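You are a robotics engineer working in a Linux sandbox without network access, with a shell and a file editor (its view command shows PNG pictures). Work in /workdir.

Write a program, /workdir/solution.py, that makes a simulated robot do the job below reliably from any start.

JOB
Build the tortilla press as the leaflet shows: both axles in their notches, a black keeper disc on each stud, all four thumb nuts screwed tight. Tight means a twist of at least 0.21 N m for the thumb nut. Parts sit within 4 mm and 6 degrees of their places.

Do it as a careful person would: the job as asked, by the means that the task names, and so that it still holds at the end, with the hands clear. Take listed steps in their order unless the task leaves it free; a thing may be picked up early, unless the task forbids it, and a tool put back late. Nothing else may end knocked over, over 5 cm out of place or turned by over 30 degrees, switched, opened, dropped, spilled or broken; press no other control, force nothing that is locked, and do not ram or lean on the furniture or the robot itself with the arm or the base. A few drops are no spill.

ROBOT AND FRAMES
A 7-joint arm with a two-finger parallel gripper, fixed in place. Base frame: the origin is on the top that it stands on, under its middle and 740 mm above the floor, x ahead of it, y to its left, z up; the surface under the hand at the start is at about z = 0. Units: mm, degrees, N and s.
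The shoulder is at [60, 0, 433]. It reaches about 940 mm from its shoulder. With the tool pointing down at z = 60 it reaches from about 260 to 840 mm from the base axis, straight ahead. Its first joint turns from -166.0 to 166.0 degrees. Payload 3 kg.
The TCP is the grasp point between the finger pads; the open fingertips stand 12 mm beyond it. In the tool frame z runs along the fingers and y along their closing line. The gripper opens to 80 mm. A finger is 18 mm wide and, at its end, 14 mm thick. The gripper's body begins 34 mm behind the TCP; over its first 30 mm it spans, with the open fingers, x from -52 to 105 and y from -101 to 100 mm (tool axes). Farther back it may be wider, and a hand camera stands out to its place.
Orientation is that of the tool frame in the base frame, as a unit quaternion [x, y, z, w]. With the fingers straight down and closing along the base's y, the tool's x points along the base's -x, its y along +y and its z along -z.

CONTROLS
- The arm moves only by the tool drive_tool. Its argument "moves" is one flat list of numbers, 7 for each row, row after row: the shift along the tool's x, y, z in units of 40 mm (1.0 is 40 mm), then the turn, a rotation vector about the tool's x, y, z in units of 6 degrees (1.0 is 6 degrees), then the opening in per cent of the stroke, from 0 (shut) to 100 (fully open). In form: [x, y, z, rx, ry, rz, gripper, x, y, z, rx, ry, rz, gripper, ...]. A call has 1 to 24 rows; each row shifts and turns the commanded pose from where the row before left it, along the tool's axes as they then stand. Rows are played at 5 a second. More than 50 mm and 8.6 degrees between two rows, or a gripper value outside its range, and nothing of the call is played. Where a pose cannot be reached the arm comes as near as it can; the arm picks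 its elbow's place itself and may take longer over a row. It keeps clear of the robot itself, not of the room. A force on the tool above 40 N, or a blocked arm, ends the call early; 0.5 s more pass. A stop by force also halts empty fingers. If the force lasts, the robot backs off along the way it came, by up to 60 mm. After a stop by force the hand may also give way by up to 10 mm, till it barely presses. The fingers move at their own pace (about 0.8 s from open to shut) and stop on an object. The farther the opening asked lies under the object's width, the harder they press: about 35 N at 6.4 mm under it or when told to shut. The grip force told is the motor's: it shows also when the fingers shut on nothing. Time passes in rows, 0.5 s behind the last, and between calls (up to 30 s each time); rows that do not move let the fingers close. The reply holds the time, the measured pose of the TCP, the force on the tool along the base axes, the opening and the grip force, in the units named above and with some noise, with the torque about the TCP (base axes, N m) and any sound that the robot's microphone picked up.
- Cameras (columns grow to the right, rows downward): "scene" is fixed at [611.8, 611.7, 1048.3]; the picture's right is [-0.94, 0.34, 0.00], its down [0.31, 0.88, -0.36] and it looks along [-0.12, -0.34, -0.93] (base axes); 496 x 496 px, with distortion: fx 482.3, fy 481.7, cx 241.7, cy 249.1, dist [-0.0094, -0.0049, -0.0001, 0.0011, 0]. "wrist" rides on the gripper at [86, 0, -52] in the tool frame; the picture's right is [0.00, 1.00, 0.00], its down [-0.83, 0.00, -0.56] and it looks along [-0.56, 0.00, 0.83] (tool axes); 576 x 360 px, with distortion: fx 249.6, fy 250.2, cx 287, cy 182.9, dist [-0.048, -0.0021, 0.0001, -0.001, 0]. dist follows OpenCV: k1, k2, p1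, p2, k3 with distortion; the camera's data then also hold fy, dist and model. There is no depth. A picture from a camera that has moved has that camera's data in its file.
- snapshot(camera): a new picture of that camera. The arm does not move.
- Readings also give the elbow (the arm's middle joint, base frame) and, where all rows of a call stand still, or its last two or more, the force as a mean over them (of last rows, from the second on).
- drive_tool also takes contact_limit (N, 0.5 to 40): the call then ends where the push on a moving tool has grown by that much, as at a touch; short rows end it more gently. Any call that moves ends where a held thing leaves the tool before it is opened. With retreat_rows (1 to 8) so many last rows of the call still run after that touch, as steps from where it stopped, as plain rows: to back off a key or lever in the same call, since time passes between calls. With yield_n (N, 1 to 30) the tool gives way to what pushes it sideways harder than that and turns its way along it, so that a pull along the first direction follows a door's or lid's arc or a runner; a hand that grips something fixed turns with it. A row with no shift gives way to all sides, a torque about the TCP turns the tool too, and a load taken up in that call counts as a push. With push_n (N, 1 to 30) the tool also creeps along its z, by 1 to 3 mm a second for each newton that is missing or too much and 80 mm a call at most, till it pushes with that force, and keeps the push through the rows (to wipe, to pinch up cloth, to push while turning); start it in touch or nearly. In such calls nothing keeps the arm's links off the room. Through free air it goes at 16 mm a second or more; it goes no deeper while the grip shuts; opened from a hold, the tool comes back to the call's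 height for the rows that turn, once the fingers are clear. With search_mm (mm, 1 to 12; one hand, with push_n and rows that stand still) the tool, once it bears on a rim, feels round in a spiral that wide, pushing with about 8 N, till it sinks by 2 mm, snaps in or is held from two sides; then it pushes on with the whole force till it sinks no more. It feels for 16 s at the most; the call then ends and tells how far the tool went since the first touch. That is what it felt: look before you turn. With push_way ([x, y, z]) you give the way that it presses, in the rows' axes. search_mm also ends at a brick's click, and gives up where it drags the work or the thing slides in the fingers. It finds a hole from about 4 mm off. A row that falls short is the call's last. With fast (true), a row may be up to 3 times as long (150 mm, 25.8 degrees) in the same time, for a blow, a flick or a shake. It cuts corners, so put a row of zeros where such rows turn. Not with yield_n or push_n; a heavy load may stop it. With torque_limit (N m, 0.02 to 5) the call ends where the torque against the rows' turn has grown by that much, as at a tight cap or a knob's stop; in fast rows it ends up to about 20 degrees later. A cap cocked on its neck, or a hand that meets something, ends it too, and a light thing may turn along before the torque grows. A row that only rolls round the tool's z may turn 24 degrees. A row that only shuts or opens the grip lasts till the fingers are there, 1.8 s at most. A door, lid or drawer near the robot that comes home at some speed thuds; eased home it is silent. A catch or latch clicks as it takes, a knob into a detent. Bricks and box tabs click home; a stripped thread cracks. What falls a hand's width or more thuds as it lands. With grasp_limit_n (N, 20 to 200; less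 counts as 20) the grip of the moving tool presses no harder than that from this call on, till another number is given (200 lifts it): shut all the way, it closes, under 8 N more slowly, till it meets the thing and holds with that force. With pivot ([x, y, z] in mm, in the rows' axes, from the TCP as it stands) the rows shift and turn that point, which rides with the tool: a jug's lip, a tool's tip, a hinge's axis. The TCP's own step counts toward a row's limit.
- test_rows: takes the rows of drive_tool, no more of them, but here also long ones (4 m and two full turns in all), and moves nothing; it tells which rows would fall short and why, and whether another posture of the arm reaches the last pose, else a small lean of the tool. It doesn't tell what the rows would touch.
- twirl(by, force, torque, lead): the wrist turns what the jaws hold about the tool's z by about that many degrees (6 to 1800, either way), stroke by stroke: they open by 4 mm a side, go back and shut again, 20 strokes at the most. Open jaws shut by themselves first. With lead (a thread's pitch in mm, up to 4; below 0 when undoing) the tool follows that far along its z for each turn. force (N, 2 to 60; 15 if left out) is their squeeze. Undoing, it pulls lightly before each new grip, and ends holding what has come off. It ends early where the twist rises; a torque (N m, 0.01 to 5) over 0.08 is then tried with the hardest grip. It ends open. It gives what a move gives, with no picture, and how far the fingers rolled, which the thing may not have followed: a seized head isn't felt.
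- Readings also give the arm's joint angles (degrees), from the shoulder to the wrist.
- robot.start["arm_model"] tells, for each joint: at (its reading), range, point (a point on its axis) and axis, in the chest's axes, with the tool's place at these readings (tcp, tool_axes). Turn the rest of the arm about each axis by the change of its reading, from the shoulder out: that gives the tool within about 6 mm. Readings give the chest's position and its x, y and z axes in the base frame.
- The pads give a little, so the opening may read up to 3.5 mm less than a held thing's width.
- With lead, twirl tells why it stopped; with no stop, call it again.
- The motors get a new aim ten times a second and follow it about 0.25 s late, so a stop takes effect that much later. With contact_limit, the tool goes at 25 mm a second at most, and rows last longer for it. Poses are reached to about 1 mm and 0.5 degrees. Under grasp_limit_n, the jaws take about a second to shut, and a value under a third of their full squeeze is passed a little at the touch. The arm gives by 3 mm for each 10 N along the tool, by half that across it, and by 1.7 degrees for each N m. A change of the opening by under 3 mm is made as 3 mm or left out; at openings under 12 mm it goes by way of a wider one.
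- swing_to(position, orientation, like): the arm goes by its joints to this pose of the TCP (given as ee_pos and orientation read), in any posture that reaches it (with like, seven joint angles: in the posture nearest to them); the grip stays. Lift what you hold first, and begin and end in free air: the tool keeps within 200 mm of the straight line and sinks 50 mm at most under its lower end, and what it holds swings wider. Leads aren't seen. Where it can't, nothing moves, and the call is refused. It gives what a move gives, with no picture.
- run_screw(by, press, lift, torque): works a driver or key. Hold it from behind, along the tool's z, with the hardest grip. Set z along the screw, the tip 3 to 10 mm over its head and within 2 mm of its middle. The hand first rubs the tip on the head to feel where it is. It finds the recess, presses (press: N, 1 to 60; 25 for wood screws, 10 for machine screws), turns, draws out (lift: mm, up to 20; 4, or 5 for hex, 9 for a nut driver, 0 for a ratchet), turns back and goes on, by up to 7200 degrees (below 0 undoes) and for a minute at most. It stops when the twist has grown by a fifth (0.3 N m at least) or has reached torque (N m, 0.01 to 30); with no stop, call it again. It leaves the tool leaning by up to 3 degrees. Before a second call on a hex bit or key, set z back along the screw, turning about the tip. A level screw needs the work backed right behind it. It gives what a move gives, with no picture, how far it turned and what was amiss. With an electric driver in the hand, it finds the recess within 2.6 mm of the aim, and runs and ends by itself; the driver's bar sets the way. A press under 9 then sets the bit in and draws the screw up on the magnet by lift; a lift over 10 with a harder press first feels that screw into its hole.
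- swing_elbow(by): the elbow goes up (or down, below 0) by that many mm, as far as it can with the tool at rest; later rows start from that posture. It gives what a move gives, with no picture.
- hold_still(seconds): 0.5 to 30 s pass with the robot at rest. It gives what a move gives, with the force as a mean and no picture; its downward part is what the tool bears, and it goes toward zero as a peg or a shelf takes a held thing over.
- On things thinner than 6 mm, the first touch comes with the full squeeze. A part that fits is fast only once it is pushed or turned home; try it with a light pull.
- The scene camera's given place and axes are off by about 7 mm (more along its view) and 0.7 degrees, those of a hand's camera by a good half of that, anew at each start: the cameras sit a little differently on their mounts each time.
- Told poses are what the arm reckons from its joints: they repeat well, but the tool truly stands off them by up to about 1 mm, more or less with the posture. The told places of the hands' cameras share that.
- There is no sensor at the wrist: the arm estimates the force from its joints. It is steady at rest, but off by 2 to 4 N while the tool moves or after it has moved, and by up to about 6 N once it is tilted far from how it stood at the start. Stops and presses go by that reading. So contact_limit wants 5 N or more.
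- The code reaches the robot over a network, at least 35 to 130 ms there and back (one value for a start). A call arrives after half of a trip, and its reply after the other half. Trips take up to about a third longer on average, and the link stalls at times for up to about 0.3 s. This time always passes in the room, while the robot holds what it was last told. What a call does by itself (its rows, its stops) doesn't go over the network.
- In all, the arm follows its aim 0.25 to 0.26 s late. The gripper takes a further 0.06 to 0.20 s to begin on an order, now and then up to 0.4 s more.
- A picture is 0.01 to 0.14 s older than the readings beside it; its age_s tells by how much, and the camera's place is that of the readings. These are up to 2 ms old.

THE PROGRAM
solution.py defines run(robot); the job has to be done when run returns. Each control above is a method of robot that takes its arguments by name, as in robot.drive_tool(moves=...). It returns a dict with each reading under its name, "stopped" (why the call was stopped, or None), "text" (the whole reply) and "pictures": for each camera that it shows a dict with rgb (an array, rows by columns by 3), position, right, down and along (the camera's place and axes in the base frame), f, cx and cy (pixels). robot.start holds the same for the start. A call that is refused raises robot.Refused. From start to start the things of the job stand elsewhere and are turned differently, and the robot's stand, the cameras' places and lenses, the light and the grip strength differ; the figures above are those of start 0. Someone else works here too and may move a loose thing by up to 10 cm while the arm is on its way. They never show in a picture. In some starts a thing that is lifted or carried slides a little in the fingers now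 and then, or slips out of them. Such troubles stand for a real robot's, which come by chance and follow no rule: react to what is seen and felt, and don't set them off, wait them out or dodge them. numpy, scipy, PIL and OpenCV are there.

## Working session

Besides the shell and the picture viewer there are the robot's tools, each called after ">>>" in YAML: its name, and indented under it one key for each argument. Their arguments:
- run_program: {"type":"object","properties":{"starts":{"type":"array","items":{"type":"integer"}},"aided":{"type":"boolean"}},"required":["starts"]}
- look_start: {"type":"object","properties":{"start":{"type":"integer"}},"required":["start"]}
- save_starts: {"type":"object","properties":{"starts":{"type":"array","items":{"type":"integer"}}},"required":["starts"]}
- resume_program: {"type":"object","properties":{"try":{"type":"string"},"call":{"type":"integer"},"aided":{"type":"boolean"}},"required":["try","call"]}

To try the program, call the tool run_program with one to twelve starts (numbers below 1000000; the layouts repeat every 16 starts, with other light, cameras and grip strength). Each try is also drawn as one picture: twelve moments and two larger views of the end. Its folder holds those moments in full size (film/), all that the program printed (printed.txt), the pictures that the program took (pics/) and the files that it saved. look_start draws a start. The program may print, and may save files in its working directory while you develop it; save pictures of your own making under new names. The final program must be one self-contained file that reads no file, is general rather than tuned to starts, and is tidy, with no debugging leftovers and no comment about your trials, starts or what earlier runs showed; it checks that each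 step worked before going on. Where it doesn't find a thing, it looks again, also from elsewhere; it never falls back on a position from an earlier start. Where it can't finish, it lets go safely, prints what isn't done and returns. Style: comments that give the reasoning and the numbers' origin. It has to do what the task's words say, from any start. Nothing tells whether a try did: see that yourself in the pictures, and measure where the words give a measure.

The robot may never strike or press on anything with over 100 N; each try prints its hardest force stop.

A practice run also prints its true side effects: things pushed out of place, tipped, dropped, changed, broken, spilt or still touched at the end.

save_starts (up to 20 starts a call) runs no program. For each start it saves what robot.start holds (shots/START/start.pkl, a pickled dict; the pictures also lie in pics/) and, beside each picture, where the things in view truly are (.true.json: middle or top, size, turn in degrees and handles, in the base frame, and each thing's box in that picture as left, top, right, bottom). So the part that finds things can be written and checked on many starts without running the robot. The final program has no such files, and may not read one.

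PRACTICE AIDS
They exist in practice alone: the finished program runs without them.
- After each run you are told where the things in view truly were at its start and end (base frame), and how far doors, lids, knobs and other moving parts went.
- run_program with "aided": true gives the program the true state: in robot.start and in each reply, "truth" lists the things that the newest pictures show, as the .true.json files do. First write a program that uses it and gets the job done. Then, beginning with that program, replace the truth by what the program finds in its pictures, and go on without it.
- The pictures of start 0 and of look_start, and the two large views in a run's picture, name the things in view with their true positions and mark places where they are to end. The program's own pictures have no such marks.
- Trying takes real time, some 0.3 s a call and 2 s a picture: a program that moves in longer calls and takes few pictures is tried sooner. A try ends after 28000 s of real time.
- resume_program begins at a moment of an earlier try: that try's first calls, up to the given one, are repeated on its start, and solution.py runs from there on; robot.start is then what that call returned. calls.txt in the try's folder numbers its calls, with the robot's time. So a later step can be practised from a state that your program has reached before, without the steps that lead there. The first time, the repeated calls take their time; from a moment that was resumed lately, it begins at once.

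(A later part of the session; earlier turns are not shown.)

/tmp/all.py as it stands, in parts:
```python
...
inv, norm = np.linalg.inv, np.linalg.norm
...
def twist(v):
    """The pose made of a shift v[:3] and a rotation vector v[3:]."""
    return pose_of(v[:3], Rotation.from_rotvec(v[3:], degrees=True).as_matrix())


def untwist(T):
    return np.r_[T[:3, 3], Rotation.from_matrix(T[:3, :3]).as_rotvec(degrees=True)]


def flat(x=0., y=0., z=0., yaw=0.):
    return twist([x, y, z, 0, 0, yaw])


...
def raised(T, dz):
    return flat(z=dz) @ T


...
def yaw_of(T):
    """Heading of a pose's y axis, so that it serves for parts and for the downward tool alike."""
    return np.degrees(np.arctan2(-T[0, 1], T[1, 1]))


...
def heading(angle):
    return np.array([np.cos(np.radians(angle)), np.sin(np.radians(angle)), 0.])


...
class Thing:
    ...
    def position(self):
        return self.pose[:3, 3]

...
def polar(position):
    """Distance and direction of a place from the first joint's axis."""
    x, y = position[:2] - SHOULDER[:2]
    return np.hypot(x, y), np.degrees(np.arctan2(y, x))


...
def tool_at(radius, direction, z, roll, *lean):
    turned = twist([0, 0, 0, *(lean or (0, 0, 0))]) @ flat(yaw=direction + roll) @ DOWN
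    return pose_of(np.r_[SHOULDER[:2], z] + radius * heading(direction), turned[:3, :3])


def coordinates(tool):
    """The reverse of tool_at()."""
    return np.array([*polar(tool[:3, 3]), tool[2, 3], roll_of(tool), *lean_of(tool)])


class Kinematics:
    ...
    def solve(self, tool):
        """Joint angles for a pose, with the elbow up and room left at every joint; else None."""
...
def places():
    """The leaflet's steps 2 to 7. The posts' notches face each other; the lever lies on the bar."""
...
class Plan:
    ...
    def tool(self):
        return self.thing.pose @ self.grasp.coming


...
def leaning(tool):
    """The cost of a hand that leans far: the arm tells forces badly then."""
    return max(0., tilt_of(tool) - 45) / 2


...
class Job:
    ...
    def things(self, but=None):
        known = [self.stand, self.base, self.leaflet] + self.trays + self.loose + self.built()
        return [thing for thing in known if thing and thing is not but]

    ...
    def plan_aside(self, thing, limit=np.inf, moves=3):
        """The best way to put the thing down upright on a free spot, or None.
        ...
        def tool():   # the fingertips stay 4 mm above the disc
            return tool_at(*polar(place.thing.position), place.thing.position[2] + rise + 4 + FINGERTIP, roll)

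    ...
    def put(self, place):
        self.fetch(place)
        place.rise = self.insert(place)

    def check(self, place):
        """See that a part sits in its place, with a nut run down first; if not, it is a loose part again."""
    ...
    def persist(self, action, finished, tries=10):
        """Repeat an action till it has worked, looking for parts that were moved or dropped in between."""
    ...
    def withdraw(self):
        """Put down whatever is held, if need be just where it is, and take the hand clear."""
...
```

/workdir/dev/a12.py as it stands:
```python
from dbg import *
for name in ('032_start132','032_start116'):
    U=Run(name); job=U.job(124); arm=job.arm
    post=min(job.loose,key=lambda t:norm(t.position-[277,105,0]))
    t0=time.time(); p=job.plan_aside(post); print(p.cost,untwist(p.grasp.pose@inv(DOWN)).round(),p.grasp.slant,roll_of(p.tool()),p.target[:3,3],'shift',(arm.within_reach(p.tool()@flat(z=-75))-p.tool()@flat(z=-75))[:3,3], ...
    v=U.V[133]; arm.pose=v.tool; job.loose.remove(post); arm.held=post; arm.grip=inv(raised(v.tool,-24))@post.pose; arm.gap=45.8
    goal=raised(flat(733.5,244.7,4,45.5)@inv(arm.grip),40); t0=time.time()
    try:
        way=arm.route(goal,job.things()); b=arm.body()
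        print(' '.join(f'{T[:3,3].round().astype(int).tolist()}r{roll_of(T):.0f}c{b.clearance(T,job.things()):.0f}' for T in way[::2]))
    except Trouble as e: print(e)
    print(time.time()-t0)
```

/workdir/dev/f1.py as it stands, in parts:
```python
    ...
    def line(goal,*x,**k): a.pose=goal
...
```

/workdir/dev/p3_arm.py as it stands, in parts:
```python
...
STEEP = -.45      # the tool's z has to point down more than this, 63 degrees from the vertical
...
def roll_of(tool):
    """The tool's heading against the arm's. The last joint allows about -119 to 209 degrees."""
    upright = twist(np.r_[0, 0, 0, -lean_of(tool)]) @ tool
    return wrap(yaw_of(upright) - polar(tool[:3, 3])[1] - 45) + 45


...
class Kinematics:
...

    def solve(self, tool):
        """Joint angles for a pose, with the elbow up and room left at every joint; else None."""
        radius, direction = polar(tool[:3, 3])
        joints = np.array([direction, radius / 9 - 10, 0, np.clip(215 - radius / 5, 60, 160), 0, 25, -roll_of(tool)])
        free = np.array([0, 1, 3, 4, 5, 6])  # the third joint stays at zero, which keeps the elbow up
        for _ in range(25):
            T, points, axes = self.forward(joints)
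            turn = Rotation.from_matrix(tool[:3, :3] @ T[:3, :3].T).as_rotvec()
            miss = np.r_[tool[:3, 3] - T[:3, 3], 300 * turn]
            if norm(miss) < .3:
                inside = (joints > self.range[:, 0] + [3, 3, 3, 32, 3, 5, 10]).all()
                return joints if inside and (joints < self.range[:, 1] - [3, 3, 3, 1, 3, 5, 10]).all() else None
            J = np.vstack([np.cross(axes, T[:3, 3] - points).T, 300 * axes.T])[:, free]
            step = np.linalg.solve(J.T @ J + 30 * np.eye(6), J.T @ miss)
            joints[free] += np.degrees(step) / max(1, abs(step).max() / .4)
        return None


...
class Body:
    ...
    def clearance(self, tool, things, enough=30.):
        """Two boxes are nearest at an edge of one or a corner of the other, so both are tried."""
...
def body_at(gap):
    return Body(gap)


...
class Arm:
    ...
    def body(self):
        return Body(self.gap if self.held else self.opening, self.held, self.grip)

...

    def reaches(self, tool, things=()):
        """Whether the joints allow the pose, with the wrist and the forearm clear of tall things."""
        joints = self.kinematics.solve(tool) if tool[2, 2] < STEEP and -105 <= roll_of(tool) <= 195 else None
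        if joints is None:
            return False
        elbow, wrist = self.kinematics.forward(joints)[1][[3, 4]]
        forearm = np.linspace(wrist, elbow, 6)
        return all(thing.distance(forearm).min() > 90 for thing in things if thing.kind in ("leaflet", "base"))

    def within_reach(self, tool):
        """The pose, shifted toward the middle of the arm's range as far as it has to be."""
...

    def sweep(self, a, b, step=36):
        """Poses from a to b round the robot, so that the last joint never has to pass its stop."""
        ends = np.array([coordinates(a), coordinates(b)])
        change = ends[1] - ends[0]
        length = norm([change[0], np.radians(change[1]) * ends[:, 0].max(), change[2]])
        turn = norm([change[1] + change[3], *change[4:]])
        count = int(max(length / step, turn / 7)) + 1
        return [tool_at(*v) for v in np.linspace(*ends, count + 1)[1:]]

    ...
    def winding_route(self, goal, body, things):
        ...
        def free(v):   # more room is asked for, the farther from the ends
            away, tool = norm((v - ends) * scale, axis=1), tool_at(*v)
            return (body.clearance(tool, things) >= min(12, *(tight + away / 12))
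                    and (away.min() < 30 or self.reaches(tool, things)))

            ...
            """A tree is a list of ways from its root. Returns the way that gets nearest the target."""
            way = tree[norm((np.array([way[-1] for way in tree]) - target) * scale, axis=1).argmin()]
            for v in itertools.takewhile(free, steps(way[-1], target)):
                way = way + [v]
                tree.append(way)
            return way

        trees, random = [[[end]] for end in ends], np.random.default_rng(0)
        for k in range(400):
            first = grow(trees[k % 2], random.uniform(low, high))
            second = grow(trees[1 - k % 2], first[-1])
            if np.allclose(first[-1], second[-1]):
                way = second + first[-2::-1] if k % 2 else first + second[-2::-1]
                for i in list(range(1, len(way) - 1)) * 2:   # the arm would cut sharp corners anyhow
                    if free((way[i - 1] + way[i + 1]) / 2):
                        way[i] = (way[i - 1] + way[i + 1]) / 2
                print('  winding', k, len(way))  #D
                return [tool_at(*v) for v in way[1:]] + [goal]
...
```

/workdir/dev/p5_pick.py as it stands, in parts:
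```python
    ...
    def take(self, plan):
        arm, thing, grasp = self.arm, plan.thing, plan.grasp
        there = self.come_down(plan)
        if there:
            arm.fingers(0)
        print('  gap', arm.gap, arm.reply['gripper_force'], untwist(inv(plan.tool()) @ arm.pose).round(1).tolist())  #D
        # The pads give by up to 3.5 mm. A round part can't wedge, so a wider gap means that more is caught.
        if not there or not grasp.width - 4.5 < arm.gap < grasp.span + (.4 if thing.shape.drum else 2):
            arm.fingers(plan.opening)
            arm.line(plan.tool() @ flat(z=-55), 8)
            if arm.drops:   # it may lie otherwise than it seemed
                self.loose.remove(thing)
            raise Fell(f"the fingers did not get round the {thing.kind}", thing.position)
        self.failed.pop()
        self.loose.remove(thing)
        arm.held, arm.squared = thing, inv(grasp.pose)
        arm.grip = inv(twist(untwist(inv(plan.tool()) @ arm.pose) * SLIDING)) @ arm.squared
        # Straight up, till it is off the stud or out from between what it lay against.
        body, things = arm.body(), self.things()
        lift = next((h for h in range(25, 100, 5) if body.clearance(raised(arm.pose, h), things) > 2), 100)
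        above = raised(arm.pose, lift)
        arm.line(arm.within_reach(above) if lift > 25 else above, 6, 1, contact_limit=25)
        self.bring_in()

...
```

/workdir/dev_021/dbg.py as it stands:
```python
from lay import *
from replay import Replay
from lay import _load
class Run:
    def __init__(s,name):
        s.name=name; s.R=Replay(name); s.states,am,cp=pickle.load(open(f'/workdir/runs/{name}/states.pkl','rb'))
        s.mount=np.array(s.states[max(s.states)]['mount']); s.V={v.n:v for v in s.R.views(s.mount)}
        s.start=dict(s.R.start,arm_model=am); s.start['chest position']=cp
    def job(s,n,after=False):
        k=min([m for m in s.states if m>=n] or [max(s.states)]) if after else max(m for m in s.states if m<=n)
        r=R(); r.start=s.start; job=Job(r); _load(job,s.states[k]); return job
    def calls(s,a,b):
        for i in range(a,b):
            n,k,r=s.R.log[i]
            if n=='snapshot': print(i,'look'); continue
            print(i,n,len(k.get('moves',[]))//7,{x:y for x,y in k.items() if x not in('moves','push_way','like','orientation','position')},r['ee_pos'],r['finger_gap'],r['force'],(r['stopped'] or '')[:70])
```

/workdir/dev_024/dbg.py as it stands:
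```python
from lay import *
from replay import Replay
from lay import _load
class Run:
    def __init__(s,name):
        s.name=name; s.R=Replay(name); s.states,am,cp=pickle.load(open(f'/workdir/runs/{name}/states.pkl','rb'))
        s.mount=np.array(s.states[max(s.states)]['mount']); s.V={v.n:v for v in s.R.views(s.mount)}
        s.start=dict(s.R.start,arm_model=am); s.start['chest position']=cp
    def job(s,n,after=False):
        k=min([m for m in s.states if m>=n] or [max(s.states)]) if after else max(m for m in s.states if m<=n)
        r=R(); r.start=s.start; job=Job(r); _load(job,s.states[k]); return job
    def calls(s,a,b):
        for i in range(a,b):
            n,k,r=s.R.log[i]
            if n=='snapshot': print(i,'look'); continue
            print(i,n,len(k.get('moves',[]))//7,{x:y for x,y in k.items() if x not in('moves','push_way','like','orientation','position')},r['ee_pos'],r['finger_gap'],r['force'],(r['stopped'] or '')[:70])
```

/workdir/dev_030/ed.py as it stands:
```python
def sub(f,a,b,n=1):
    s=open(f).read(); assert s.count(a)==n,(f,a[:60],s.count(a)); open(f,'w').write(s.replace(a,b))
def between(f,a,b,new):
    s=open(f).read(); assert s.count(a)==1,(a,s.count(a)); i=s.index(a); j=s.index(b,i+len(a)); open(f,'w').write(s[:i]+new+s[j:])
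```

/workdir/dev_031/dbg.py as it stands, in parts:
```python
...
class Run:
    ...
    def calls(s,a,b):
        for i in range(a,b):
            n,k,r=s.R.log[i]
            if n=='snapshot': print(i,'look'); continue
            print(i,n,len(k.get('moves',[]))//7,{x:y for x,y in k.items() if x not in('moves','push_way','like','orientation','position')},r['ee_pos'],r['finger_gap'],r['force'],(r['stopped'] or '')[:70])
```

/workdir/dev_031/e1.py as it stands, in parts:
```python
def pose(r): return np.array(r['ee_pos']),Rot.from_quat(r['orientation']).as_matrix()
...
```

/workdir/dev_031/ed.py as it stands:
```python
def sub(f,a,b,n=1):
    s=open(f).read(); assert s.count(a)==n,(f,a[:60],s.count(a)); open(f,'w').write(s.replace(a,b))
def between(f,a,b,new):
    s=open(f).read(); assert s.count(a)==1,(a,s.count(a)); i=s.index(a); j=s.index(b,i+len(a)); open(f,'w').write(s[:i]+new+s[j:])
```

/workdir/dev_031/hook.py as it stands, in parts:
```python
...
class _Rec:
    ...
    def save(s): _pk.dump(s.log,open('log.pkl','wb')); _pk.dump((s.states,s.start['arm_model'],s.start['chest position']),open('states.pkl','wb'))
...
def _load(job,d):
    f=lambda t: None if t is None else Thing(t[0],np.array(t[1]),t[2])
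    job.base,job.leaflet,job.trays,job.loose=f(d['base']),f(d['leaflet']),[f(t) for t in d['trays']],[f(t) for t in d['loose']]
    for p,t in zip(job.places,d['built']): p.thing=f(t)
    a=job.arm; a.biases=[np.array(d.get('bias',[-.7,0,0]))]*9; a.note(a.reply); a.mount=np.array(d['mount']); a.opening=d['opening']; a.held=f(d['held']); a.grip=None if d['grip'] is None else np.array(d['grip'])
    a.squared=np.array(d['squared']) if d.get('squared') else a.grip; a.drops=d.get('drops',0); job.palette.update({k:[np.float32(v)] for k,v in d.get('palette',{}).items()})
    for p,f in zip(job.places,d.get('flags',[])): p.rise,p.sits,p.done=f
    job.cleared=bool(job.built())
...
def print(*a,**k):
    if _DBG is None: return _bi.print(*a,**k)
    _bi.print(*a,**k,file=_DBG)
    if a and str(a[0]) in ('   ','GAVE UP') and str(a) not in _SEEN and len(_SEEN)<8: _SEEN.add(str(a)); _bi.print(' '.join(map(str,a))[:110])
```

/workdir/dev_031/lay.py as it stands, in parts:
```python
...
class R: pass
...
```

```bash
cd /workdir/dev; export OMP_NUM_THREADS=1 OPENBLAS_NUM_THREADS=1; sed -n 1,40p /workdir/runs/032_start132/debug.txt; python - <<'E'
from dbg import *
U=Run('032_start132'); U.calls(120,145)
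job=U.job(124)
for t in job.things(): print(t.kind,t.position.round(),round(yaw_of(t.pose)))
E
```

```text
[0]   calibrated [0.61, 0.91]
  untangled [49.0, 4.0, -0.0, 121.0, 0.0, 55.0, 101.0]
  untangled [24.0, 5.0, 4.0, 120.0, 16.0, 59.0, -109.0]
  calibrated [0.6, 0.9]
  tray [791.0, 326.0, 0.0] 0.77
  tray [171.0, 326.0, 0.0] 0.86
  tray [791.0, 325.0, 0.0] 0.86
  tray [171.0, 326.0, 0.0] 0.84
[32] [32]   early nut [341.0, 270.0, 0.0] inf
  plan nut cost 24.3 open 42 [-2.0, 0.0, 17.0, -16.0, 1.0, 175.0] [5.0, 0.0, 0.0] tilt 11
  take [340.8, 269.3, 0.0] 0.3 score 0.91 last 0.82 tilt 0.0
  gap 29.3 37.4 [0.0, 0.2, -0.3, 0.1, 0.2, 0.1]
  grip [1.1, -0.1, -1.1, -0.8, 1.1, -0.1] 0.67 2 29.3
  grip [-0.3, 0.0, 0.1, -0.7, 0.7, -0.1] 0.70 2 29.3
  stop stopped in row 11: the force on the tool changed by as much as was asked; the commanded pose now lie 29.3
  lowered [0.1, -0.4, -1.4, -0.5, 0.3, 0.0] h 1.4 [1.0, 0.6, 2.0]
[47] hinge yoke
[47]   plan yoke cost 10.1 open 63 [0.0, 58.0, 23.0, 0.0, 10.0, 0.0] [0.0, -0.0, 0.0] tilt 10
  take [790.2, 210.7, 4.0] 89.9 score 0.82 last 0.90 tilt 0.0
  gap 52.8 37.0 [0.0, 0.5, -0.2, -0.2, -0.4, -0.0]
  grip [0.3, 0.1, -0.3, -0.1, 0.3, -0.5] 0.76 2 52.8
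  grip [0.1, 0.1, 0.2, 0.2, -0.0, 0.2] 0.84 2 52.8
  base [0.0, 0.0, -0.2, -0.0, 0.0, -0.1] 0.88 0.89
  grip [0.1, 0.0, -0.0, -0.0, 0.0, -0.0] 0.85 2 52.8
[67]   stop stopped in row 12: the force on the tool changed by as much as was asked; the commanded pose now lie 52.8
  lowered [0.4, 0.3, -0.4, 0.2, 0.2, -0.2] h 0.5 [-0.3, -2.5, 1.5]
[71]   base [0.0, 0.1, 0.0, -0.0, -0.0, 0.1] 0.91 0.90
  placed [-0.1, 0.7, -0.2, 0.1, 0.6, 0.0] 0.77
[73] top plate
[73]   plan plate cost 7.5 open 38 [8.0, 1.0, 37.0, -20.0, -12.0, -90.0] [0.0, 0.0, -0.0] tilt 21
  take [790.9, 370.5, 4.1] -180.0 score 0.78 last 0.82 tilt 0.2
  plan plate cost 0.1 open 36 [8.0, 0.0, 34.0, 0.0, 0.0, -90.0] [0.0, 0.0, 0.0] tilt 0
  take [748.0, 361.2, 4.0] 178.2 score 0.77 last 0.87 tilt 0.2
  gap 25.8 37.2 [-0.1, 0.1, -0.8, 0.1, 0.3, 0.0]
  grip [-0.2, 0.3, -0.2, -0.3, 0.1, 0.0] 0.80 2 25.8
  grip [0.0, -0.0, 0.0, -0.1, 0.0, 0.0] 0.81 2 25.8
  base [0.8, 0.1, 0.2, -0.0, 0.0, 0.1] 0.78 0.78
  grip [-0.0, 0.0, 0.0, 0.1, -0.0, -0.0] 0.79 2 25.8
[95]   stop stopped in row 24: the force on the tool changed by as much as was asked; the commanded pose now lie 25.8
  lowered [0.0, -0.2, 0.3, -0.1, 0.1, 0.1] h -0.3 [-1.0, -1.6, -3.1]
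120 drive_tool 4 {} [380.3, 373.2, 112.5] 39.7 [-0.1, -1.8, -1.1] 
121 drive_tool 4 {} [380.2, 373.5, 156.6] 39.7 [-0.2, -0.9, 0.4] 
122 look
123 drive_tool 23 {} [429.7, 207.5, 131.4] 57.7 [0.3, -1.2, 0.7] 
124 look
125 drive_tool 24 {'contact_limit': 12} [274.7, 110.9, 83.2] 57.7 [-0.3, 1.4, -0.5] 
126 drive_tool 1 {'contact_limit': 12} [274.9, 110.9, 83.3] 57.7 [-0.4, 1.4, -0.6] 
127 look
128 drive_tool 1 {'contact_limit': 12} [274.9, 111.0, 83.3] 57.7 [-0.9, 1.6, -0.5] 
129 drive_tool 1 {'contact_limit': 12} [274.7, 110.6, 83.3] 57.7 [-1.3, 1.5, -0.5] 
130 drive_tool 10 {'contact_limit': 8} [276.7, 104.8, 57.2] 57.7 [-0.2, -1.9, 0.6] 
131 drive_tool 2 {} [276.9, 105.2, 58.1] 45.8 [-1.0, -3.3, 3.6] 
132 drive_tool 6 {'contact_limit': 25} [277.4, 104.3, 81.7] 45.8 [-0.4, -2.7, -1.3] 
133 look
134 drive_tool 24 {'contact_limit': 15} [402.2, 163.7, 111.1] 45.8 [0.2, -2.1, -1.3] 
135 drive_tool 7 {'contact_limit': 15} [438.9, 180.9, 119.8] 45.8 [1.3, -3.7, -1.5] 
136 drive_tool 18 {} [733.1, 246.8, 99.7] 45.8 [0.6, -1.9, -0.4] 
137 look
138 drive_tool 8 {'contact_limit': 8} [733.4, 245.5, 68.9] 45.8 [-0.1, -1.0, 1.1] 
139 drive_tool 15 {'contact_limit': 6} [733.5, 245.5, 61.2] 45.8 [-1.9, -1.7, 2.3] stopped in row 13: the force on the tool changed by as much as was ask
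140 drive_tool 2 {} [733.5, 245.5, 61.1] 53.9 [-1.5, -1.5, 1.7] 
141 drive_tool 4 {} [729.5, 243.2, 86.0] 53.9 [-2.9, -2.0, -0.8] 
142 drive_tool 17 {} [732.9, 246.8, 136.2] 41.8 [0.1, -0.3, -1.1] 
143 look
144 drive_tool 7 {'contact_limit': 12} [731.1, 246.5, 87.8] 41.8 [0.5, -1.3, 0.7] 
stand [0. 0. 0.] 0
base [484. 335.   0.] -179
leaflet [532.  34.   3.] 179
tray [791. 325.   0.] 0
tray [171. 326.   0.] 180
lever [ 70. 328.   4.] -90
post [278. 105.  -0.] -44
disc [200. 368.   4.] 0
disc [427. 180.   0.] 0
disc [276. 326.   4.] 0
disc [192. 304.   4.] 0
nut [130. 331.   4.] 0
nut [247. 513.   0.] 0
nut [193. 473.   4.] 0
nut [141. 421.   5.] -45
yoke [588. 337.  36.] 1
plate [502. 335.  36.] -179
post [380. 370.  32.] 1
```

>>> look_start:
  start: 4

```text
t: 0.0
ee_pos: [-5.4, 552.9, 303.6]
orientation: [0.0, 1.0, 0.0, 0.0]
force: [0.0, 0.0, 0.0]
ft_torque: [0.0, 0.0, 0.0]
finger_gap: 80.0
gripper_force: 0.0
joint angles: [124.9, 12.5, -28.6, 124.5, 8.5, 44.7, 90.8]
elbow: [12.9, 136.9, 725.9]
chest position: [-0.1, 0.0, 433.0]
chest axes: [[1.0, 0.0, 0.0], [0.0, 1.0, 0.0], [0.0, 0.0, 1.0]]
pictures: runs/033_start4/pics/000_scene.png, runs/033_start4/pics/000_wrist.png
```

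View /workdir/runs/033_start4/pics/000_scene.png

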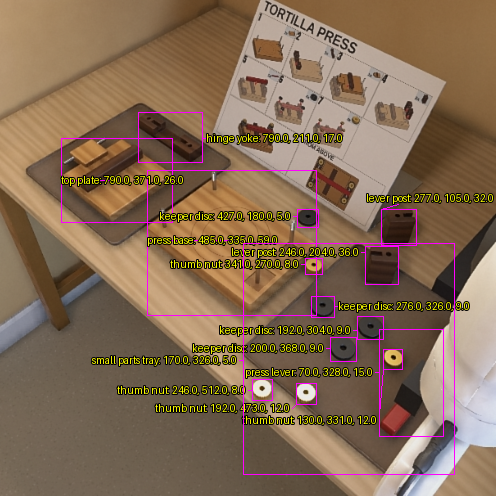

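```bash
cd /workdir/dev; export OMP_NUM_THREADS=1 OPENBLAS_NUM_THREADS=1; python - <<'E'
from dbg import *
U=Run('032_start132'); job=U.job(124); arm=job.arm
print(arm.kinematics.range)
post=min(job.loose,key=lambda t:norm(t.position-[277,105,0]))
p=job.plan_aside(post); T=p.tool()
print(T[:3,2],polar(T[:3,3]))
r,d=polar(T[:3,3])
for back in (0,25,50,75):
    B=T@flat(z=-back)
    print(back,[ (s,None if (j:=arm.kinematics.solve(flat(*s*heading(d))@B)) is None else j.round().astype(int).tolist()) for s in (0,36,72,108,144,180)])
L=U.R.log
for i in range(123,137):
    if 'joint angles' in L[i][2]: print(i,L[i][2]['joint angles'])
E
```

```text
[[-164.  164.]
 [ -99.   99.]
 [-164.  164.]
 [   6.  174.]
 [-164.  164.]
 [ -33.  179.]
 [-209.  119.]]
[ 0.1 -0.2 -1. ] (np.float64(241.77014307431173), np.float64(25.831958270025204))
0 [(0, [44, 35, 0, 169, 28, -22, 62]), (36, [45, 34, 0, 163, 39, -16, 51]), (72, None), (108, None), (144, None), (180, None)]
25 [(0, [47, 28, 0, 171, 36, -17, 58]), (36, None), (72, None), (108, None), (144, None), (180, None)]
50 [(0, None), (36, None), (72, None), (108, None), (144, None), (180, None)]
75 [(0, None), (36, None), (72, None), (108, None), (144, None), (180, [26, 21, 0, 146, -38, 18, 107])]
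123 [53.3, 21.7, -21.0, 147.7, -13.8, 15.3, 91.4]
125 [67.1, 29.5, -31.1, 173.2, -16.5, -16.0, 99.0]
126 [67.1, 29.5, -31.1, 173.1, -16.5, -15.9, 99.0]
128 [68.3, 29.5, -31.5, 173.0, -15.7, -15.2, 99.1]
129 [68.3, 29.5, -31.5, 173.1, -15.7, -15.2, 99.1]
130 [63.1, 37.9, -27.2, 170.2, -16.4, -22.0, 99.9]
131 [63.3, 37.5, -27.4, 170.3, -16.3, -21.8, 99.8]
132 [65.8, 30.4, -30.9, 173.3, -15.7, -17.3, 97.4]
134 [51.4, 22.9, -23.2, 154.6, -19.1, 6.3, 93.1]
135 [47.4, 23.4, -19.4, 148.3, -16.5, 11.6, 89.9]
136 [7.5, 55.6, 13.8, 88.6, -16.6, 29.7, -16.8]
```

```bash
cd /workdir/dev; export OMP_NUM_THREADS=1 OPENBLAS_NUM_THREADS=1; cp -r /workdir/dev /workdir/dev_032 2>/dev/null; ls -d /workdir/dev_0*; (time python f1.py 0 1 2 3 4 5 6 7 > /tmp/f1_before_a.txt) 2>/dev/null & (python f1.py 8 9 10 11 12 13 14 15 > /tmp/f1_before_b.txt); wait; cat /tmp/f1_before_a.txt /tmp/f1_before_b.txt; grep -n "within_reach" p*.py
```

```text
/workdir/dev_020
/workdir/dev_021
/workdir/dev_024
/workdir/dev_025
/workdir/dev_030
/workdir/dev_031
/workdir/dev_032
0 | yoke8L plate8t10s10 post3 post5t10 lever10 disc4 disc4 disc2 disc12(c4) nut6 nut6 in100[0, -100] nut6 nut6 17s
1 | yoke8L plate10t20s-10 post3 post4 lever1 disc4 disc4 disc2 in100[100, 0] disc7t10 nut6 nut6 in20[0, -20] nut10 in80[0, -80] nut12 16s
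2 | yoke8L hook32 plate8t10s10 post3 post4 lever10 disc4 disc4 disc3 disc3 nut6 nut6 in80[0, -80] nut8 nut12 in40[0, 40] 23s
3 | yoke8L hook27 plate8t10s10 post6t10 post3 lever9t30 disc4 disc4 disc2 in100[0, -100] disc22(c2) nut6 nut6 in20[0, -20] nut8 in0 nut18(c3) in100[0, -100] 40s
  early nut [340.0, 269.0, 0.0] inf
4 nut24(c5)t11s5 ->[139, 420] | yoke9L plate8t10s10 post3 post26(c2)t10s5L ->[731, 244] post3 lever10t30 disc4 disc4 disc2 disc19(c3)t10 nut6 nut6 nut6 in100[0, -100] nut15 38s
5 | yoke8L hook36 plate5s10 post3 post7t10 lever10 disc4 disc4 disc3 disc8t10 nut6 nut6 nut6 in20[0, -20] nut7 25s
6 | yoke8L hook31 plate3s5 post3 post12L lever9t30 disc4 disc4 disc2 disc3 nut6 nut6 in20[0, -20] nut6 in100[0, -100] nut27t40 30s
7 | yoke8L plate8t20s5 post7L post13w20 lever2 disc4 in60[-60, 0] disc4 disc2 disc7 nut6 nut6 nut6 in100[-100, 0] nut8 18s
8 | yoke12t10L hook22 plate1 post4 post8t10 lever9 disc5 disc5 disc3 disc3 nut6 in100[100, 0] nut6 nut6 in100[0, -100] nut8 in100[0, -100] 21s
9 | yoke13t20L hook18 plate3s5 post3 post4 lever10 disc4 disc4 disc2 disc18(c5) nut6 nut6 in100[0, -100] nut8 nut22 39s
10 | yoke10t10L plate12t30s-5 post3 post15s20 lever1 disc4 disc4 disc11(c5) disc15(c5)t10 nut6 nut6 in100[0, -100] nut11t10 nut14(c5) 22s
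  early disc [407.0, 241.0, 0.0] inf
11 disc20(c2)t10 ->[166, 479] | yoke16t10s-10 hook28 plate5s10 post7L post9s-10 lever2 disc4 disc4 disc2 in100[0, -100] disc2 nut6 nut8 nut16t20 nut26(c4) 55s
12 | yoke13t20L plate14t30 post3 post18s-20 lever10t30 disc4 disc4 disc8t10 disc15(c6)t10 nut6 nut6 nut6 in100[0, -100] nut8 18s
13 | yoke8L plate5t10s5 post3 post7t20 lever10 disc4 disc5 disc4 disc8t10 in0 nut6 in20[0, -20] nut6 nut8 nut14(c5) 16s
14 | yoke7L hook27 plate6s10 post4 post10t20 lever8t30 disc5 disc5 disc3 disc8t10 nut6 nut6 nut6 nut6 in100[-71, -71] 28s
15 | yoke8L plate6t20 post4 post12L lever10 disc4 disc4 disc2 disc4 nut6 nut6 in100[0, -100] nut8 nut18(c3) 17s
p3_arm.py:242:    def within_reach(self, tool):
p3_arm.py:267:            top = self.within_reach(raised(beside, height - end[2, 3]))
p3_arm.py:335:            top = self.within_reach(raised(self.pose, max(0, SAFE_Z + 40 - self.pose[2, 3])))
p3_arm.py:360:                stopped = self.line(self.within_reach(raised(self.pose, 40)), 6, contact_limit=15)
p4_job.py:340:        tool, body = self.arm.within_reach(tool), self.arm.body()
p4_job.py:343:            tool = self.arm.within_reach(raised(tool, 25))
p4_job.py:444:        arm.line(arm.within_reach(raised(arm.pose, max(0, SAFE_Z - arm.pose[2, 3]))))
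p5_pick.py:38:        before = self.arm.within_reach(tool @ flat(z=-75))
p5_pick.py:137:        arm.travel(arm.within_reach(plan.tool() @ flat(z=-75)), self.things())
p5_pick.py:182:        arm.line(arm.within_reach(above) if lift > 25 else above, 6, 1, contact_limit=25)
p5_pick.py:443:        arm.line(arm.within_reach(raised(arm.pose, 45)), 20, 1)
p5_pick.py:648:        arm.line(arm.within_reach(raised(arm.pose, 40)), 8, contact_limit=15)
p5_pick.py:649:        arm.travel(arm.within_reach(raised(arm.pose, max(0, 280 - arm.pose[2, 3]))), self.things())
```

```bash
cd /workdir/dev; export OMP_NUM_THREADS=1 OPENBLAS_NUM_THREADS=1; python - <<'E'
from ed import *
sub('p3_arm.py','''    def within_reach(self, tool):
        """The pose, shifted toward the middle of the arm's range as far as it has to be."""
        radius, direction = polar(tool[:3, 3])
        for shift in np.arange(0, 400, 12):
''','''    def within_reach(self, tool, most=400):
        """The pose, shifted toward the middle of the arm's range as far as it has to be."""
        radius, direction = polar(tool[:3, 3])
        for shift in np.arange(0, most, 12):
''')
sub('p3_arm.py','''    def sweep(self, a, b, step=36):''','''    def lift(self, height, step, **options):
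        """Go up. This way is not checked against the things, so it strays from the vertical but little."""
        return self.line(self.within_reach(raised(self.pose, height), 1.5 * height), step, **options)

    def sweep(self, a, b, step=36):''')
sub('p3_arm.py','''self.line(self.within_reach(raised(self.pose, 40)), 6, contact_limit=15)''','''self.lift(40, 6, contact_limit=15)''')
sub('p5_pick.py','''        before = self.arm.within_reach(tool @ flat(z=-75))
        if not self.arm.reaches(before) or body_at(best[1]).clearance(before, others) < .5:
            return np.inf, None
        failures = sum(norm(untwist(inv(failed) @ tool)) < 12 for failed in self.failed)
        return best[0] + leaning(tool) + 15 * failures, best[1]
''','''        before = self.arm.within_reach(tool @ flat(z=-75))   # where the hand stops to look
        shift = norm(before - tool @ flat(z=-75))
        way = np.linspace(before, tool @ flat(z=-30), int(shift / 15) + 1, endpoint=False)
        if not self.arm.reaches(before) or min(body_at(best[1]).clearance(T, others) for T in way) < .5:
            return np.inf, None
        failures = sum(norm(untwist(inv(failed) @ tool)) < 12 for failed in self.failed)
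        return best[0] + leaning(tool) + max(0, shift - 60) / 4 + 15 * failures, best[1]
''')
sub('p5_pick.py','''        lift = next((h for h in range(25, 100, 5) if body.clearance(raised(arm.pose, h), things) > 2), 100)
        above = raised(arm.pose, lift)
        arm.line(arm.within_reach(above) if lift > 25 else above, 6, 1, contact_limit=25)
''','''        lift = next((h for h in range(25, 100, 5) if body.clearance(raised(arm.pose, h), things) > 2), 100)
        above = raised(arm.pose, lift)
        arm.line(arm.within_reach(above, 1.5 * lift) if lift > 25 else above, 6, 1, contact_limit=25)
''')
sub('p5_pick.py','''        arm.line(arm.within_reach(raised(arm.pose, 45)), 20, 1)''','''        arm.lift(45, 20, rest=1)''')
sub('p5_pick.py','''        arm.line(arm.within_reach(raised(arm.pose, 40)), 8, contact_limit=15)''','''        arm.lift(40, 8, contact_limit=15)''')
E
python a12.py; (python f1.py 0 1 2 3 4 5 6 7 > /tmp/f1_a.txt) & (python f1.py 8 9 10 11 12 13 14 15 > /tmp/f1_b.txt); wait; diff <(cat /tmp/f1_before_a.txt /tmp/f1_before_b.txt | sed 's/ [0-9]*s$//') <(cat /tmp/f1_a.txt /tmp/f1_b.txt| sed 's/ [0-9]*s$//')
```

```text
42.02860927812831 [  0.   2.  57.   0.   0. -90.] 20 169.94969685779972 [732.6 245.2   4. ] shift [0. 0. 0.] 2.598315477371216
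there is no clear way for the arm
5.90889310836792
51.288936736927944 [  0.   0.  57.   0. -10.   0.] 5 -70.06298498129257 [732.7 245.9   4. ] shift [157.1  87.8   0. ] 2.533254623413086
there is no clear way for the arm
5.908224582672119
6c6
< 4 nut24(c5)t11s5 ->[139, 420] | yoke9L plate8t10s10 post3 post26(c2)t10s5L ->[731, 244] post3 lever10t30 disc4 disc4 disc2 disc19(c3)t10 nut6 nut6 nut6 in100[0, -100] nut15
---
> 4 nut24(c5)t11s5 ->[139, 420] | yoke9L plate8t10s10 post3 post56(c2)t10s5L ->[731, 244] post3 lever10t30 disc4 disc4 disc2 disc19(c3)t10 nut6 nut6 nut6 in100[0, -100] nut15
```

```bash
cd /workdir/dev; export OMP_NUM_THREADS=1 OPENBLAS_NUM_THREADS=1; cat > a14.py <<'E'
from dbg import *
U=Run('032_start116'); job=U.job(124); arm=job.arm
post=min(job.loose,key=lambda t:norm(t.position-[277,105,0]))
v=U.V[133]; arm.pose=v.tool; job.loose.remove(post); arm.held=post; arm.grip=inv(raised(v.tool,-24))@post.pose; arm.gap=45.8
b=arm.body(); things=job.things()
print(coordinates(arm.pose).round())
end=arm.within_reach(raised(arm.pose,40))
for t in np.linspace(0,1,13):
    T=arm.pose@twist(t*untwist(inv(arm.pose)@end)); print(T[:3,3].round(),{th.kind:round(b.clearance(T,[th]),1) for th in things if b.clearance(T,[th])<25}, arm.reaches(T), arm.reaches(T,things))
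print('up')
for h in range(0,200,20):
    T=raised(arm.pose,h); print(h,round(b.clearance(T,things)),[int(arm.reaches(tool_at(*(coordinates(T)+[0,0,0,r,0,0,0])),things)) for r in range(-20,200,20)],[round(b.clearance(tool_at(*(coordinates(T)+[0,0,0,r,0,0,0])),things)) for r in range(-20,200,20)])
for d in (0,10,20,30,40):
  print(d,[[int(arm.reaches(tool_at(*(coordinates(arm.pose)+[r,d,30,0,0,0,0])),things)),round(b.clearance(tool_at(*(coordinates(arm.pose)+[r,d,30,0,0,0,0])),things))] for r in range(0,200,25)])
E
python a14.py
```

```text
[241.  26.  82. -71. -10.  -3.  -0.]
[277. 105.  82.] {'stand': np.float64(4.0), 'base': np.float64(19.9), 'leaflet': np.float64(12.7), 'tray': np.float64(19.9), 'lever': np.float64(19.9), 'disc': np.float64(19.9), 'nut': np.float64(19.9), 'yoke': np.float64(19.9), 'plate': np.float64(19.9), 'post': np.float64(19.9)} True True
[290. 112.  85.] {'stand': np.float64(17.5), 'base': np.float64(23.3), 'leaflet': np.float64(0.5), 'tray': np.float64(23.3), 'lever': np.float64(23.3), 'disc': np.float64(23.3), 'nut': np.float64(23.3), 'yoke': np.float64(23.3), 'plate': np.float64(23.3), 'post': np.float64(23.3)} True True
[304. 118.  88.] {'leaflet': np.float64(-4.1)} False False
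[317. 125.  92.] {'leaflet': np.float64(-9.3)} False False
[331. 131.  95.] {'leaflet': np.float64(-9.2)} False False
[344. 138.  98.] {'leaflet': np.float64(-5.9)} False False
[358. 144. 102.] {'leaflet': np.float64(-0.7)} False False
[371. 151. 105.] {'leaflet': np.float64(6.7)} False False
[385. 158. 108.] {'leaflet': np.float64(14.2)} False False
[398. 164. 112.] {'leaflet': np.float64(21.7)} False False
[412. 171. 115.] {} False False
[425. 177. 118.] {} False False
[439. 184. 122.] {} True True
up
0 4 [1, 1, 1, 1, 1, 1, 1, 1, 1, 1, 1] [10, 4, 11, 5, -5, -12, -9, -2, 4, -11, -8]
20 4 [0, 0, 0, 0, 1, 1, 1, 1, 1, 1, 1] [10, 4, 18, 8, -5, -16, -8, 3, 10, -11, -8]
40 4 [0, 0, 0, 0, 1, 1, 1, 1, 1, 1, 1] [10, 4, 23, 14, -3, -8, -5, 3, 13, -6, -4]
60 4 [0, 0, 0, 1, 1, 1, 1, 1, 1, 1, 1] [11, 4, 23, 14, -3, -4, 4, 3, 13, 1, 4]
80 4 [0, 0, 0, 0, 0, 0, 0, 0, 0, 0, 0] [11, 4, 23, 14, 1, 1, 14, 3, 13, 8, 4]
100 4 [0, 0, 0, 0, 0, 0, 0, 0, 0, 0, 0] [11, 4, 23, 14, 9, 9, 24, 3, 13, 11, 4]
120 5 [0, 0, 0, 0, 0, 0, 0, 0, 0, 0, 0] [11, 5, 25, 14, 14, 18, 30, 3, 13, 11, 5]
140 6 [0, 0, 0, 0, 0, 0, 0, 0, 0, 0, 0] [11, 6, 26, 14, 14, 21, 30, 3, 14, 11, 6]
160 14 [0, 0, 0, 0, 0, 0, 0, 0, 0, 0, 0] [11, 14, 30, 14, 14, 21, 30, 10, 15, 11, 14]
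180 29 [0, 0, 0, 0, 0, 0, 0, 0, 0, 0, 0] [15, 29, 30, 14, 14, 23, 30, 21, 17, 15, 29]
0 [[0, 4], [0, 3], [0, -6], [0, 0], [0, 9], [0, 18], [0, 28], [0, 27]]
10 [[0, -2], [0, 22], [0, 30], [0, 22], [0, 15], [0, 16], [0, 15], [1, -2]]
20 [[0, 4], [0, 28], [0, 30], [0, 30], [0, 30], [1, 27], [1, 15], [1, 13]]
30 [[0, 5], [0, 19], [0, 30], [0, 30], [1, 30], [1, 30], [1, 30], [1, 30]]
40 [[0, -17], [0, -4], [0, 9], [1, 30], [1, 30], [1, 30], [1, 30], [1, 30]]
```

```bash
cd /workdir/dev; export OMP_NUM_THREADS=1 OPENBLAS_NUM_THREADS=1; grep -c winding /workdir/runs/032_*/debug.txt; python - <<'E'
from ed import *
sub('p3_arm.py','''    def solve(self, tool):
        """Joint angles for a pose, with the elbow up and room left at every joint; else None."""
        radius, direction = polar(tool[:3, 3])
        joints = np.array([direction, radius / 9 - 10, 0, np.clip(215 - radius / 5, 60, 160), 0, 25, -roll_of(tool)])
        free = np.array([0, 1, 3, 4, 5, 6])  # the third joint stays at zero, which keeps the elbow up
''','''    def solve(self, tool, swing=0):
        """Joint angles for a pose, with room left at every joint; else None."""
        radius, direction = polar(tool[:3, 3])
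        bend = np.clip(215 - radius / 5, 60, 160)
        joints = np.array([direction - swing, radius / 9 - 10, swing, bend, 0, 25, -roll_of(tool)])
        free = np.array([0, 1, 3, 4, 5, 6])  # the third joint stays put; at zero it keeps the elbow up
''')
sub('p3_arm.py','''    def reaches(self, tool, things=()):
        """Whether the joints allow the pose, with the wrist and the forearm clear of tall things."""
        joints = self.kinematics.solve(tool) if tool[2, 2] < STEEP and -105 <= roll_of(tool) <= 195 else None
''','''    def reaches(self, tool, things=(), swing=0):
        """Whether the joints allow the pose, with the wrist and the forearm clear of tall things."""
        joints = self.kinematics.solve(tool, swing) if tool[2, 2] < STEEP and -105 <= roll_of(tool) <= 195 else None
''')
sub('p3_arm.py','''                    and (away.min() < 30 or self.reaches(tool, things)))''','''                    and (away.min() < 30 or any(self.reaches(tool, things, swing) for swing in swings)))''')
sub('p3_arm.py','''        for k in range(400):
            first =''','''        for k in range(700):
            swings = (0,) if k < 400 else (0, -30, 30)   # as a last resort, count on the elbow to give way
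            first =''')
E
python a12.py
```

```text
/workdir/runs/032_start105/debug.txt:0
/workdir/runs/032_start106/debug.txt:0
/workdir/runs/032_start107/debug.txt:0
/workdir/runs/032_start108/debug.txt:0
/workdir/runs/032_start109/debug.txt:0
/workdir/runs/032_start111/debug.txt:0
/workdir/runs/032_start113/debug.txt:0
/workdir/runs/032_start115/debug.txt:1
/workdir/runs/032_start116/debug.txt:0
/workdir/runs/032_start118/debug.txt:0
/workdir/runs/032_start124/debug.txt:0
/workdir/runs/032_start132/debug.txt:0
42.02860927812831 [  0.   2.  57.   0.   0. -90.] 20 169.94969685779972 [732.6 245.2   4. ] shift [0. 0. 0.] 2.6462786197662354
  winding 411 85
[283, 107, 89]r-66c10 [295, 112, 101]r-59c6 [300, 115, 127]r-56c13 [304, 117, 153]r-54c19 [308, 120, 179]r-52c24 [313, 122, 205]r-50c30 [317, 125, 232]r-48c30 [322, 127, 258]r-45c30 [326, 130, 284]r-43c30 [330, 132, 310]r-41c30 [335, 135, 336]r-39c30 [339, 137, 362]r-36c30 [344, 140, 388]r-34c30 [346, 142, 396]r-30c30 [346, 143, 387]r-25c30 [345, 143, 370]r-18c30 [344, 144, 350]r-12c30 [343, 144, 329]r-5c30 [351, 148, 316]r-0c30 [369, 156, 311]r3c30 [392, 165, 310]r5c30 [416, 175, 309]r8c30 [440, 184, 309]r10c30 [465, 194, 310]r12c30 [490, 203, 310]r14c30 [516, 212, 310]r16c30 [541, 220, 311]r18c30 [566, 228, 311]r20c30 [592, 236, 311]r22c30 [618, 244, 311]r24c30 [644, 252, 312]r26c30 [660, 255, 302]r26c30 [668, 255, 284]r26c30 [672, 253, 261]r24c30 [674, 250, 237]r23c30 [676, 247, 212]r21c30 [678, 244, 187]r20c30 [680, 241, 162]r18c30 [682, 238, 137]r17c30 [686, 236, 115]r16c30 [702, 239, 106]r19c30 [724, 243, 103]r23c30 [735, 245, 102]r25c30
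6.514557361602783
51.288936736927944 [  0.   0.  57.   0. -10.   0.] 5 -70.06298498129257 [732.7 245.9   4. ] shift [157.1  87.8   0. ] 2.425795316696167
  winding 436 77
[282, 109, 90]r-69c11 [291, 115, 104]r-64c8 [291, 117, 121]r-60c15 [294, 119, 137]r-54c20 [298, 123, 154]r-47c22 [302, 128, 174]r-40c25 [306, 133, 194]r-33c30 [304, 131, 210]r-29c30 [296, 124, 223]r-27c30 [293, 121, 241]r-22c30 [291, 121, 263]r-16c30 [291, 122, 285]r-10c30 [301, 127, 299]r-5c30 [319, 135, 305]r-1c30 [341, 145, 307]r1c30 [365, 156, 308]r3c30 [389, 166, 309]r5c30 [414, 176, 309]r7c30 [439, 185, 309]r9c30 [464, 195, 310]r11c30 [489, 204, 310]r13c30 [514, 213, 310]r15c30 [539, 221, 310]r17c30 [565, 229, 311]r19c30 [590, 237, 311]r21c30 [616, 245, 311]r23c30 [642, 253, 312]r25c30 [659, 256, 302]r26c30 [666, 255, 284]r25c30 [670, 253, 261]r24c30 [673, 250, 237]r23c30 [675, 247, 212]r21c30 [677, 244, 187]r20c30 [678, 241, 162]r18c30 [680, 238, 137]r17c30 [685, 236, 115]r16c30 [700, 238, 106]r18c30 [722, 242, 103]r22c30 [733, 244, 102]r25c30
6.793806314468384
```

```bash
cd /workdir/dev; cat build.py; cat e4.py; cat hook.py; grep -n -A12 "lever post 2" /workdir/runs/032_start116/debug.txt | head -30; sed -n 118,128p /workdir/runs/032_start116/calls.txt | cut -c1-150
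```

```text
import sys,glob,pickle
src=''.join(open(f).read() for f in sorted(glob.glob('/workdir/dev/p[0-9]_*.py')))
st,n0,model=None,0,{}
if len(sys.argv)>2:
    states,am,cp=pickle.load(open(f'/workdir/runs/{sys.argv[2]}/states.pkl','rb')); n0=int(sys.argv[3]); st=states[n0]; model={'arm_model':am,'chest position':cp}
src+=f'\n_STATE={st!r}\n_N0={n0}\n_MODEL={model!r}\n'.replace('np.float64','float')+open('/workdir/dev/hook.py').read()+open('/workdir/dev/'+sys.argv[1]).read()
open('/workdir/solution.py','w').write(src)
def run(robot):
    rec=_Rec(robot); rec.quiet=True
    try:
        job=Job(rec)
        def work():
            if _STATE: _load(job,_STATE)
            job.build()
        for step in (work,job.withdraw):
            try: step()
            except (Trouble,robot.Refused) as e: print('GAVE UP',e)
        if not all(p.done for p in job.places): print('GAVE UP',len([p.name for p in job.places if not p.done]),[p.name for p in job.places if not p.done][0])
    finally: rec.save()
import pickle as _pk, time as _tm
class _Rec:
    def __init__(s,robot): s._r=robot; s.start=dict(robot.start,**_MODEL); _fill(s,robot); s.Refused=robot.Refused; s.log=[('start',{},robot.start)]; s.n=_N0; s.states={}
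    def __getattr__(s,name):
        f=getattr(s._r,name)
        def g(**k):
            try: r=f(**k)
            except s.Refused as e:
                s.log.append((name,k,e.args)); raise
            s.n+=1; q=dict(r)
            if q.get('pictures'): q['pictures']={c:dict(p,rgb=cv2.imencode('.png',p['rgb'])[1]) for c,p in q['pictures'].items()}
            s.log.append((name,k,q))
            if r.get('stopped') and not s.__dict__.get('quiet'): print(f'   [{s.n}] {name} stopped:',r['stopped'][:90])
            return r
        return g
    def save(s): _pk.dump(s.log,open('log.pkl','wb')); _pk.dump((s.states,s.start['arm_model'],s.start['chest position']),open('states.pkl','wb'))
np.set_printoptions(suppress=True,precision=1,linewidth=160)
def _dump(job):
    f=lambda t: None if t is None else (t.kind,t.pose.tolist(),t.score)
    a=job.arm
    return dict(base=f(job.base),leaflet=f(job.leaflet),trays=[f(t) for t in job.trays],loose=[f(t) for t in job.loose],built=[f(p.thing) for p in job.places],
        mount=a.mount.tolist(),bias=np.median(a.biases,0).tolist(),opening=a.opening,held=f(a.held),grip=None if a.grip is None else a.grip.tolist(),squared=None if a.squared is None else a.squared.tolist(),drops=a.drops,palette={k:np.vstack(v)[::max(1,len(np.vstack(v))//150)].round().astype(int).tolist() for k,v in job.palette.items() if v},flags=[(float(p.rise),bool(p.sits),bool(p.done)) for p in job.places])
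def _load(job,d):
    f=lambda t: None if t is None else Thing(t[0],np.array(t[1]),t[2])
    job.base,job.leaflet,job.trays,job.loose=f(d['base']),f(d['leaflet']),[f(t) for t in d['trays']],[f(t) for t in d['loose']]
    for p,t in zip(job.places,d['built']): p.thing=f(t)
    a=job.arm; a.biases=[np.array(d.get('bias',[-.7,0,0]))]*9; a.note(a.reply); a.mount=np.array(d['mount']); a.opening=d['opening']; a.held=f(d['held']); a.grip=None if d['grip'] is None else np.array(d['grip'])
    a.squared=np.array(d['squared']) if d.get('squared') else a.grip; a.drops=d.get('drops',0); job.palette.update({k:[np.float32(v)] for k,v in d.get('palette',{}).items()})
    for p,f in zip(job.places,d.get('flags',[])): p.rise,p.sits,p.done=f
    job.cleared=bool(job.built())
def _mark(job):
    r=job.robot; r.states[r.n]=_dump(job); print(f'[{r.n}]',end=' ')

def _fill(s,robot):
    if _STATE:
        if 'ee_pos' not in s.start: s.start.update(robot.hold_still(seconds=.5))
        if not s.start.get('pictures',{}).get('wrist'): s.start['pictures']=robot.snapshot(camera='wrist')['pictures']
import builtins as _bi
_SEEN=set()
_DBG=open('debug.txt','w',buffering=1) if '_STATE' in globals() else None
def print(*a,**k):
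    if _DBG is None: return _bi.print(*a,**k)
    _bi.print(*a,**k,file=_DBG)
    if a and str(a[0]) in ('   ','GAVE UP') and str(a) not in _SEEN and len(_SEEN)<8: _SEEN.add(str(a)); _bi.print(' '.join(map(str,a))[:110])
56:[123] lever post 2
57-[123]   plan post cost 21.3 open 58 [0.0, 0.0, 57.0, 0.0, -10.0, 0.0] [5.0, 0.0, 0.0] tilt 11
58-  take [277.3, 104.8, 0.1] -44.1 score 0.74 last 0.83 tilt 0.0
59-  gap 46.8 24.1 [0.6, 0.4, -0.6, -0.0, 0.2, 0.2]
60-  grip [-0.2, -0.2, 0.3, -1.8, -0.3, 0.6] 0.79 2 46.2
61-  grip [-0.3, 0.1, 0.1, 0.5, 0.8, -0.2] 0.79 2 45.9
62-  stop stopped in row 14: the force on the tool changed by as much as was asked; the commanded pose now lie 45.9
63-  lowered [-0.9, -0.4, -0.0, -0.0, 0.3, 0.2] h 0.2 [-0.2, 0.8, 1.9]
64-  plan post cost 3.3 open 42 [0.0, 2.0, 57.0, 0.0, 0.0, -90.0] [0.0, 0.0, 0.0] tilt 0
65-  take [732.7, 245.8, 4.0] 45.0 score 0.89 last 0.88 tilt 0.0
66-  gap 31.9 24.8 [0.6, -0.5, -0.6, 0.1, 0.3, -0.3]
67-  grip [-0.7, -0.0, 0.1, -0.2, 0.1, -0.0] 0.78 2 31.9
68-  grip [0.1, 0.0, -0.2, 0.1, 0.1, -0.1] 0.81 2 31.9
118 265.5 s drive_tool
119 270.9 s drive_tool
120 272.1 s drive_tool
121 273.5 s drive_tool
122 274.9 s drive_tool
123 275.1 s snapshot
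124 284.4 s drive_tool
125 284.5 s snapshot
126 292.6 s drive_tool
127 293.4 s drive_tool
128 293.5 s snapshot
```

```bash
cd /workdir/dev; cat > e10.py <<'E'
def run(robot):
    rec=_Rec(robot); rec.quiet=True
    try:
        job=Job(rec); _load(job,_STATE); place=job.places[3]
        job.persist(lambda: job.check(place) if place.thing else job.put(place), lambda: place.sits, 16)
        job.withdraw()
    finally: rec.save()
E
python build.py e10.py 032_start116 123
```

```text
(no output)
```

>>> resume_program:
  try: "032_start116"
  call: 123

```text
start 116: the program ran to its end; ended at 418 s after 59 calls; force stops 0; side effects: none; picture: runs/034_start116/film.png
truly, at the start (base frame, mm): press base middle [485.0, 335.0, 59.0], turned -179.0 degrees; hinge yoke middle [790.0, 211.0, 17.0], turned -90.0 degrees; top plate middle [790.0, 371.0, 26.0], turned 180.0 degrees; lever post middle [277.0, 105.0, 32.0], turned -44.0 degrees; lever post middle [246.0, 204.0, 36.0], turned 128.0 degrees; press lever middle [70.0, 328.0, 15.0], turned -90.0 degrees; keeper disc middle [276.0, 326.0, 9.0], turned -149.0 degrees; keeper disc middle [192.0, 304.0, 9.0], turned 127.0 degrees; keeper disc middle [427.0, 180.0, 5.0], turned 82.0 degrees; keeper disc middle [200.0, 368.0, 9.0], turned 180.0 degrees; thumb nut middle [341.0, 270.0, 8.0], turned 2.0 degrees; thumb nut middle [192.0, 473.0, 12.0], turned -160.0 degrees; thumb nut middle [246.0, 512.0, 8.0], turned -85.0 degrees; thumb nut middle [130.0, 331.0, 12.0], turned 180.0 degrees; small parts tray middle [170.0, 326.0, 5.0], turned -180.0 degrees
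truly, at the end (base frame, mm): press base middle [485.0, 335.0, 59.0], turned -179.0 degrees; hinge yoke middle [588.0, 337.0, 49.0], turned -179.0 degrees; top plate middle [502.0, 336.0, 58.0], turned -179.0 degrees; lever post middle [381.0, 297.0, 64.0], turned -179.0 degrees; lever post middle [380.0, 370.0, 64.0], turned 0.0 degrees; press lever middle [70.0, 328.0, 15.0], turned -90.0 degrees; keeper disc middle [276.0, 326.0, 9.0], turned -150.0 degrees; keeper disc middle [192.0, 304.0, 9.0], turned 127.0 degrees; keeper disc middle [427.0, 180.0, 5.0], turned 82.0 degrees; keeper disc middle [200.0, 368.0, 9.0], turned 180.0 degrees; thumb nut middle [138.0, 423.0, 12.0], turned -43.0 degrees; thumb nut middle [192.0, 473.0, 12.0], turned -160.0 degrees; thumb nut middle [246.0, 512.0, 8.0], turned -85.0 degrees; thumb nut middle [130.0, 331.0, 12.0], turned 180.0 degrees; small parts tray middle [170.0, 326.0, 5.0], turned 180.0 degrees; tortilla press leaflet middle [531.0, 34.0, 133.0], turned 179.0 degrees
```

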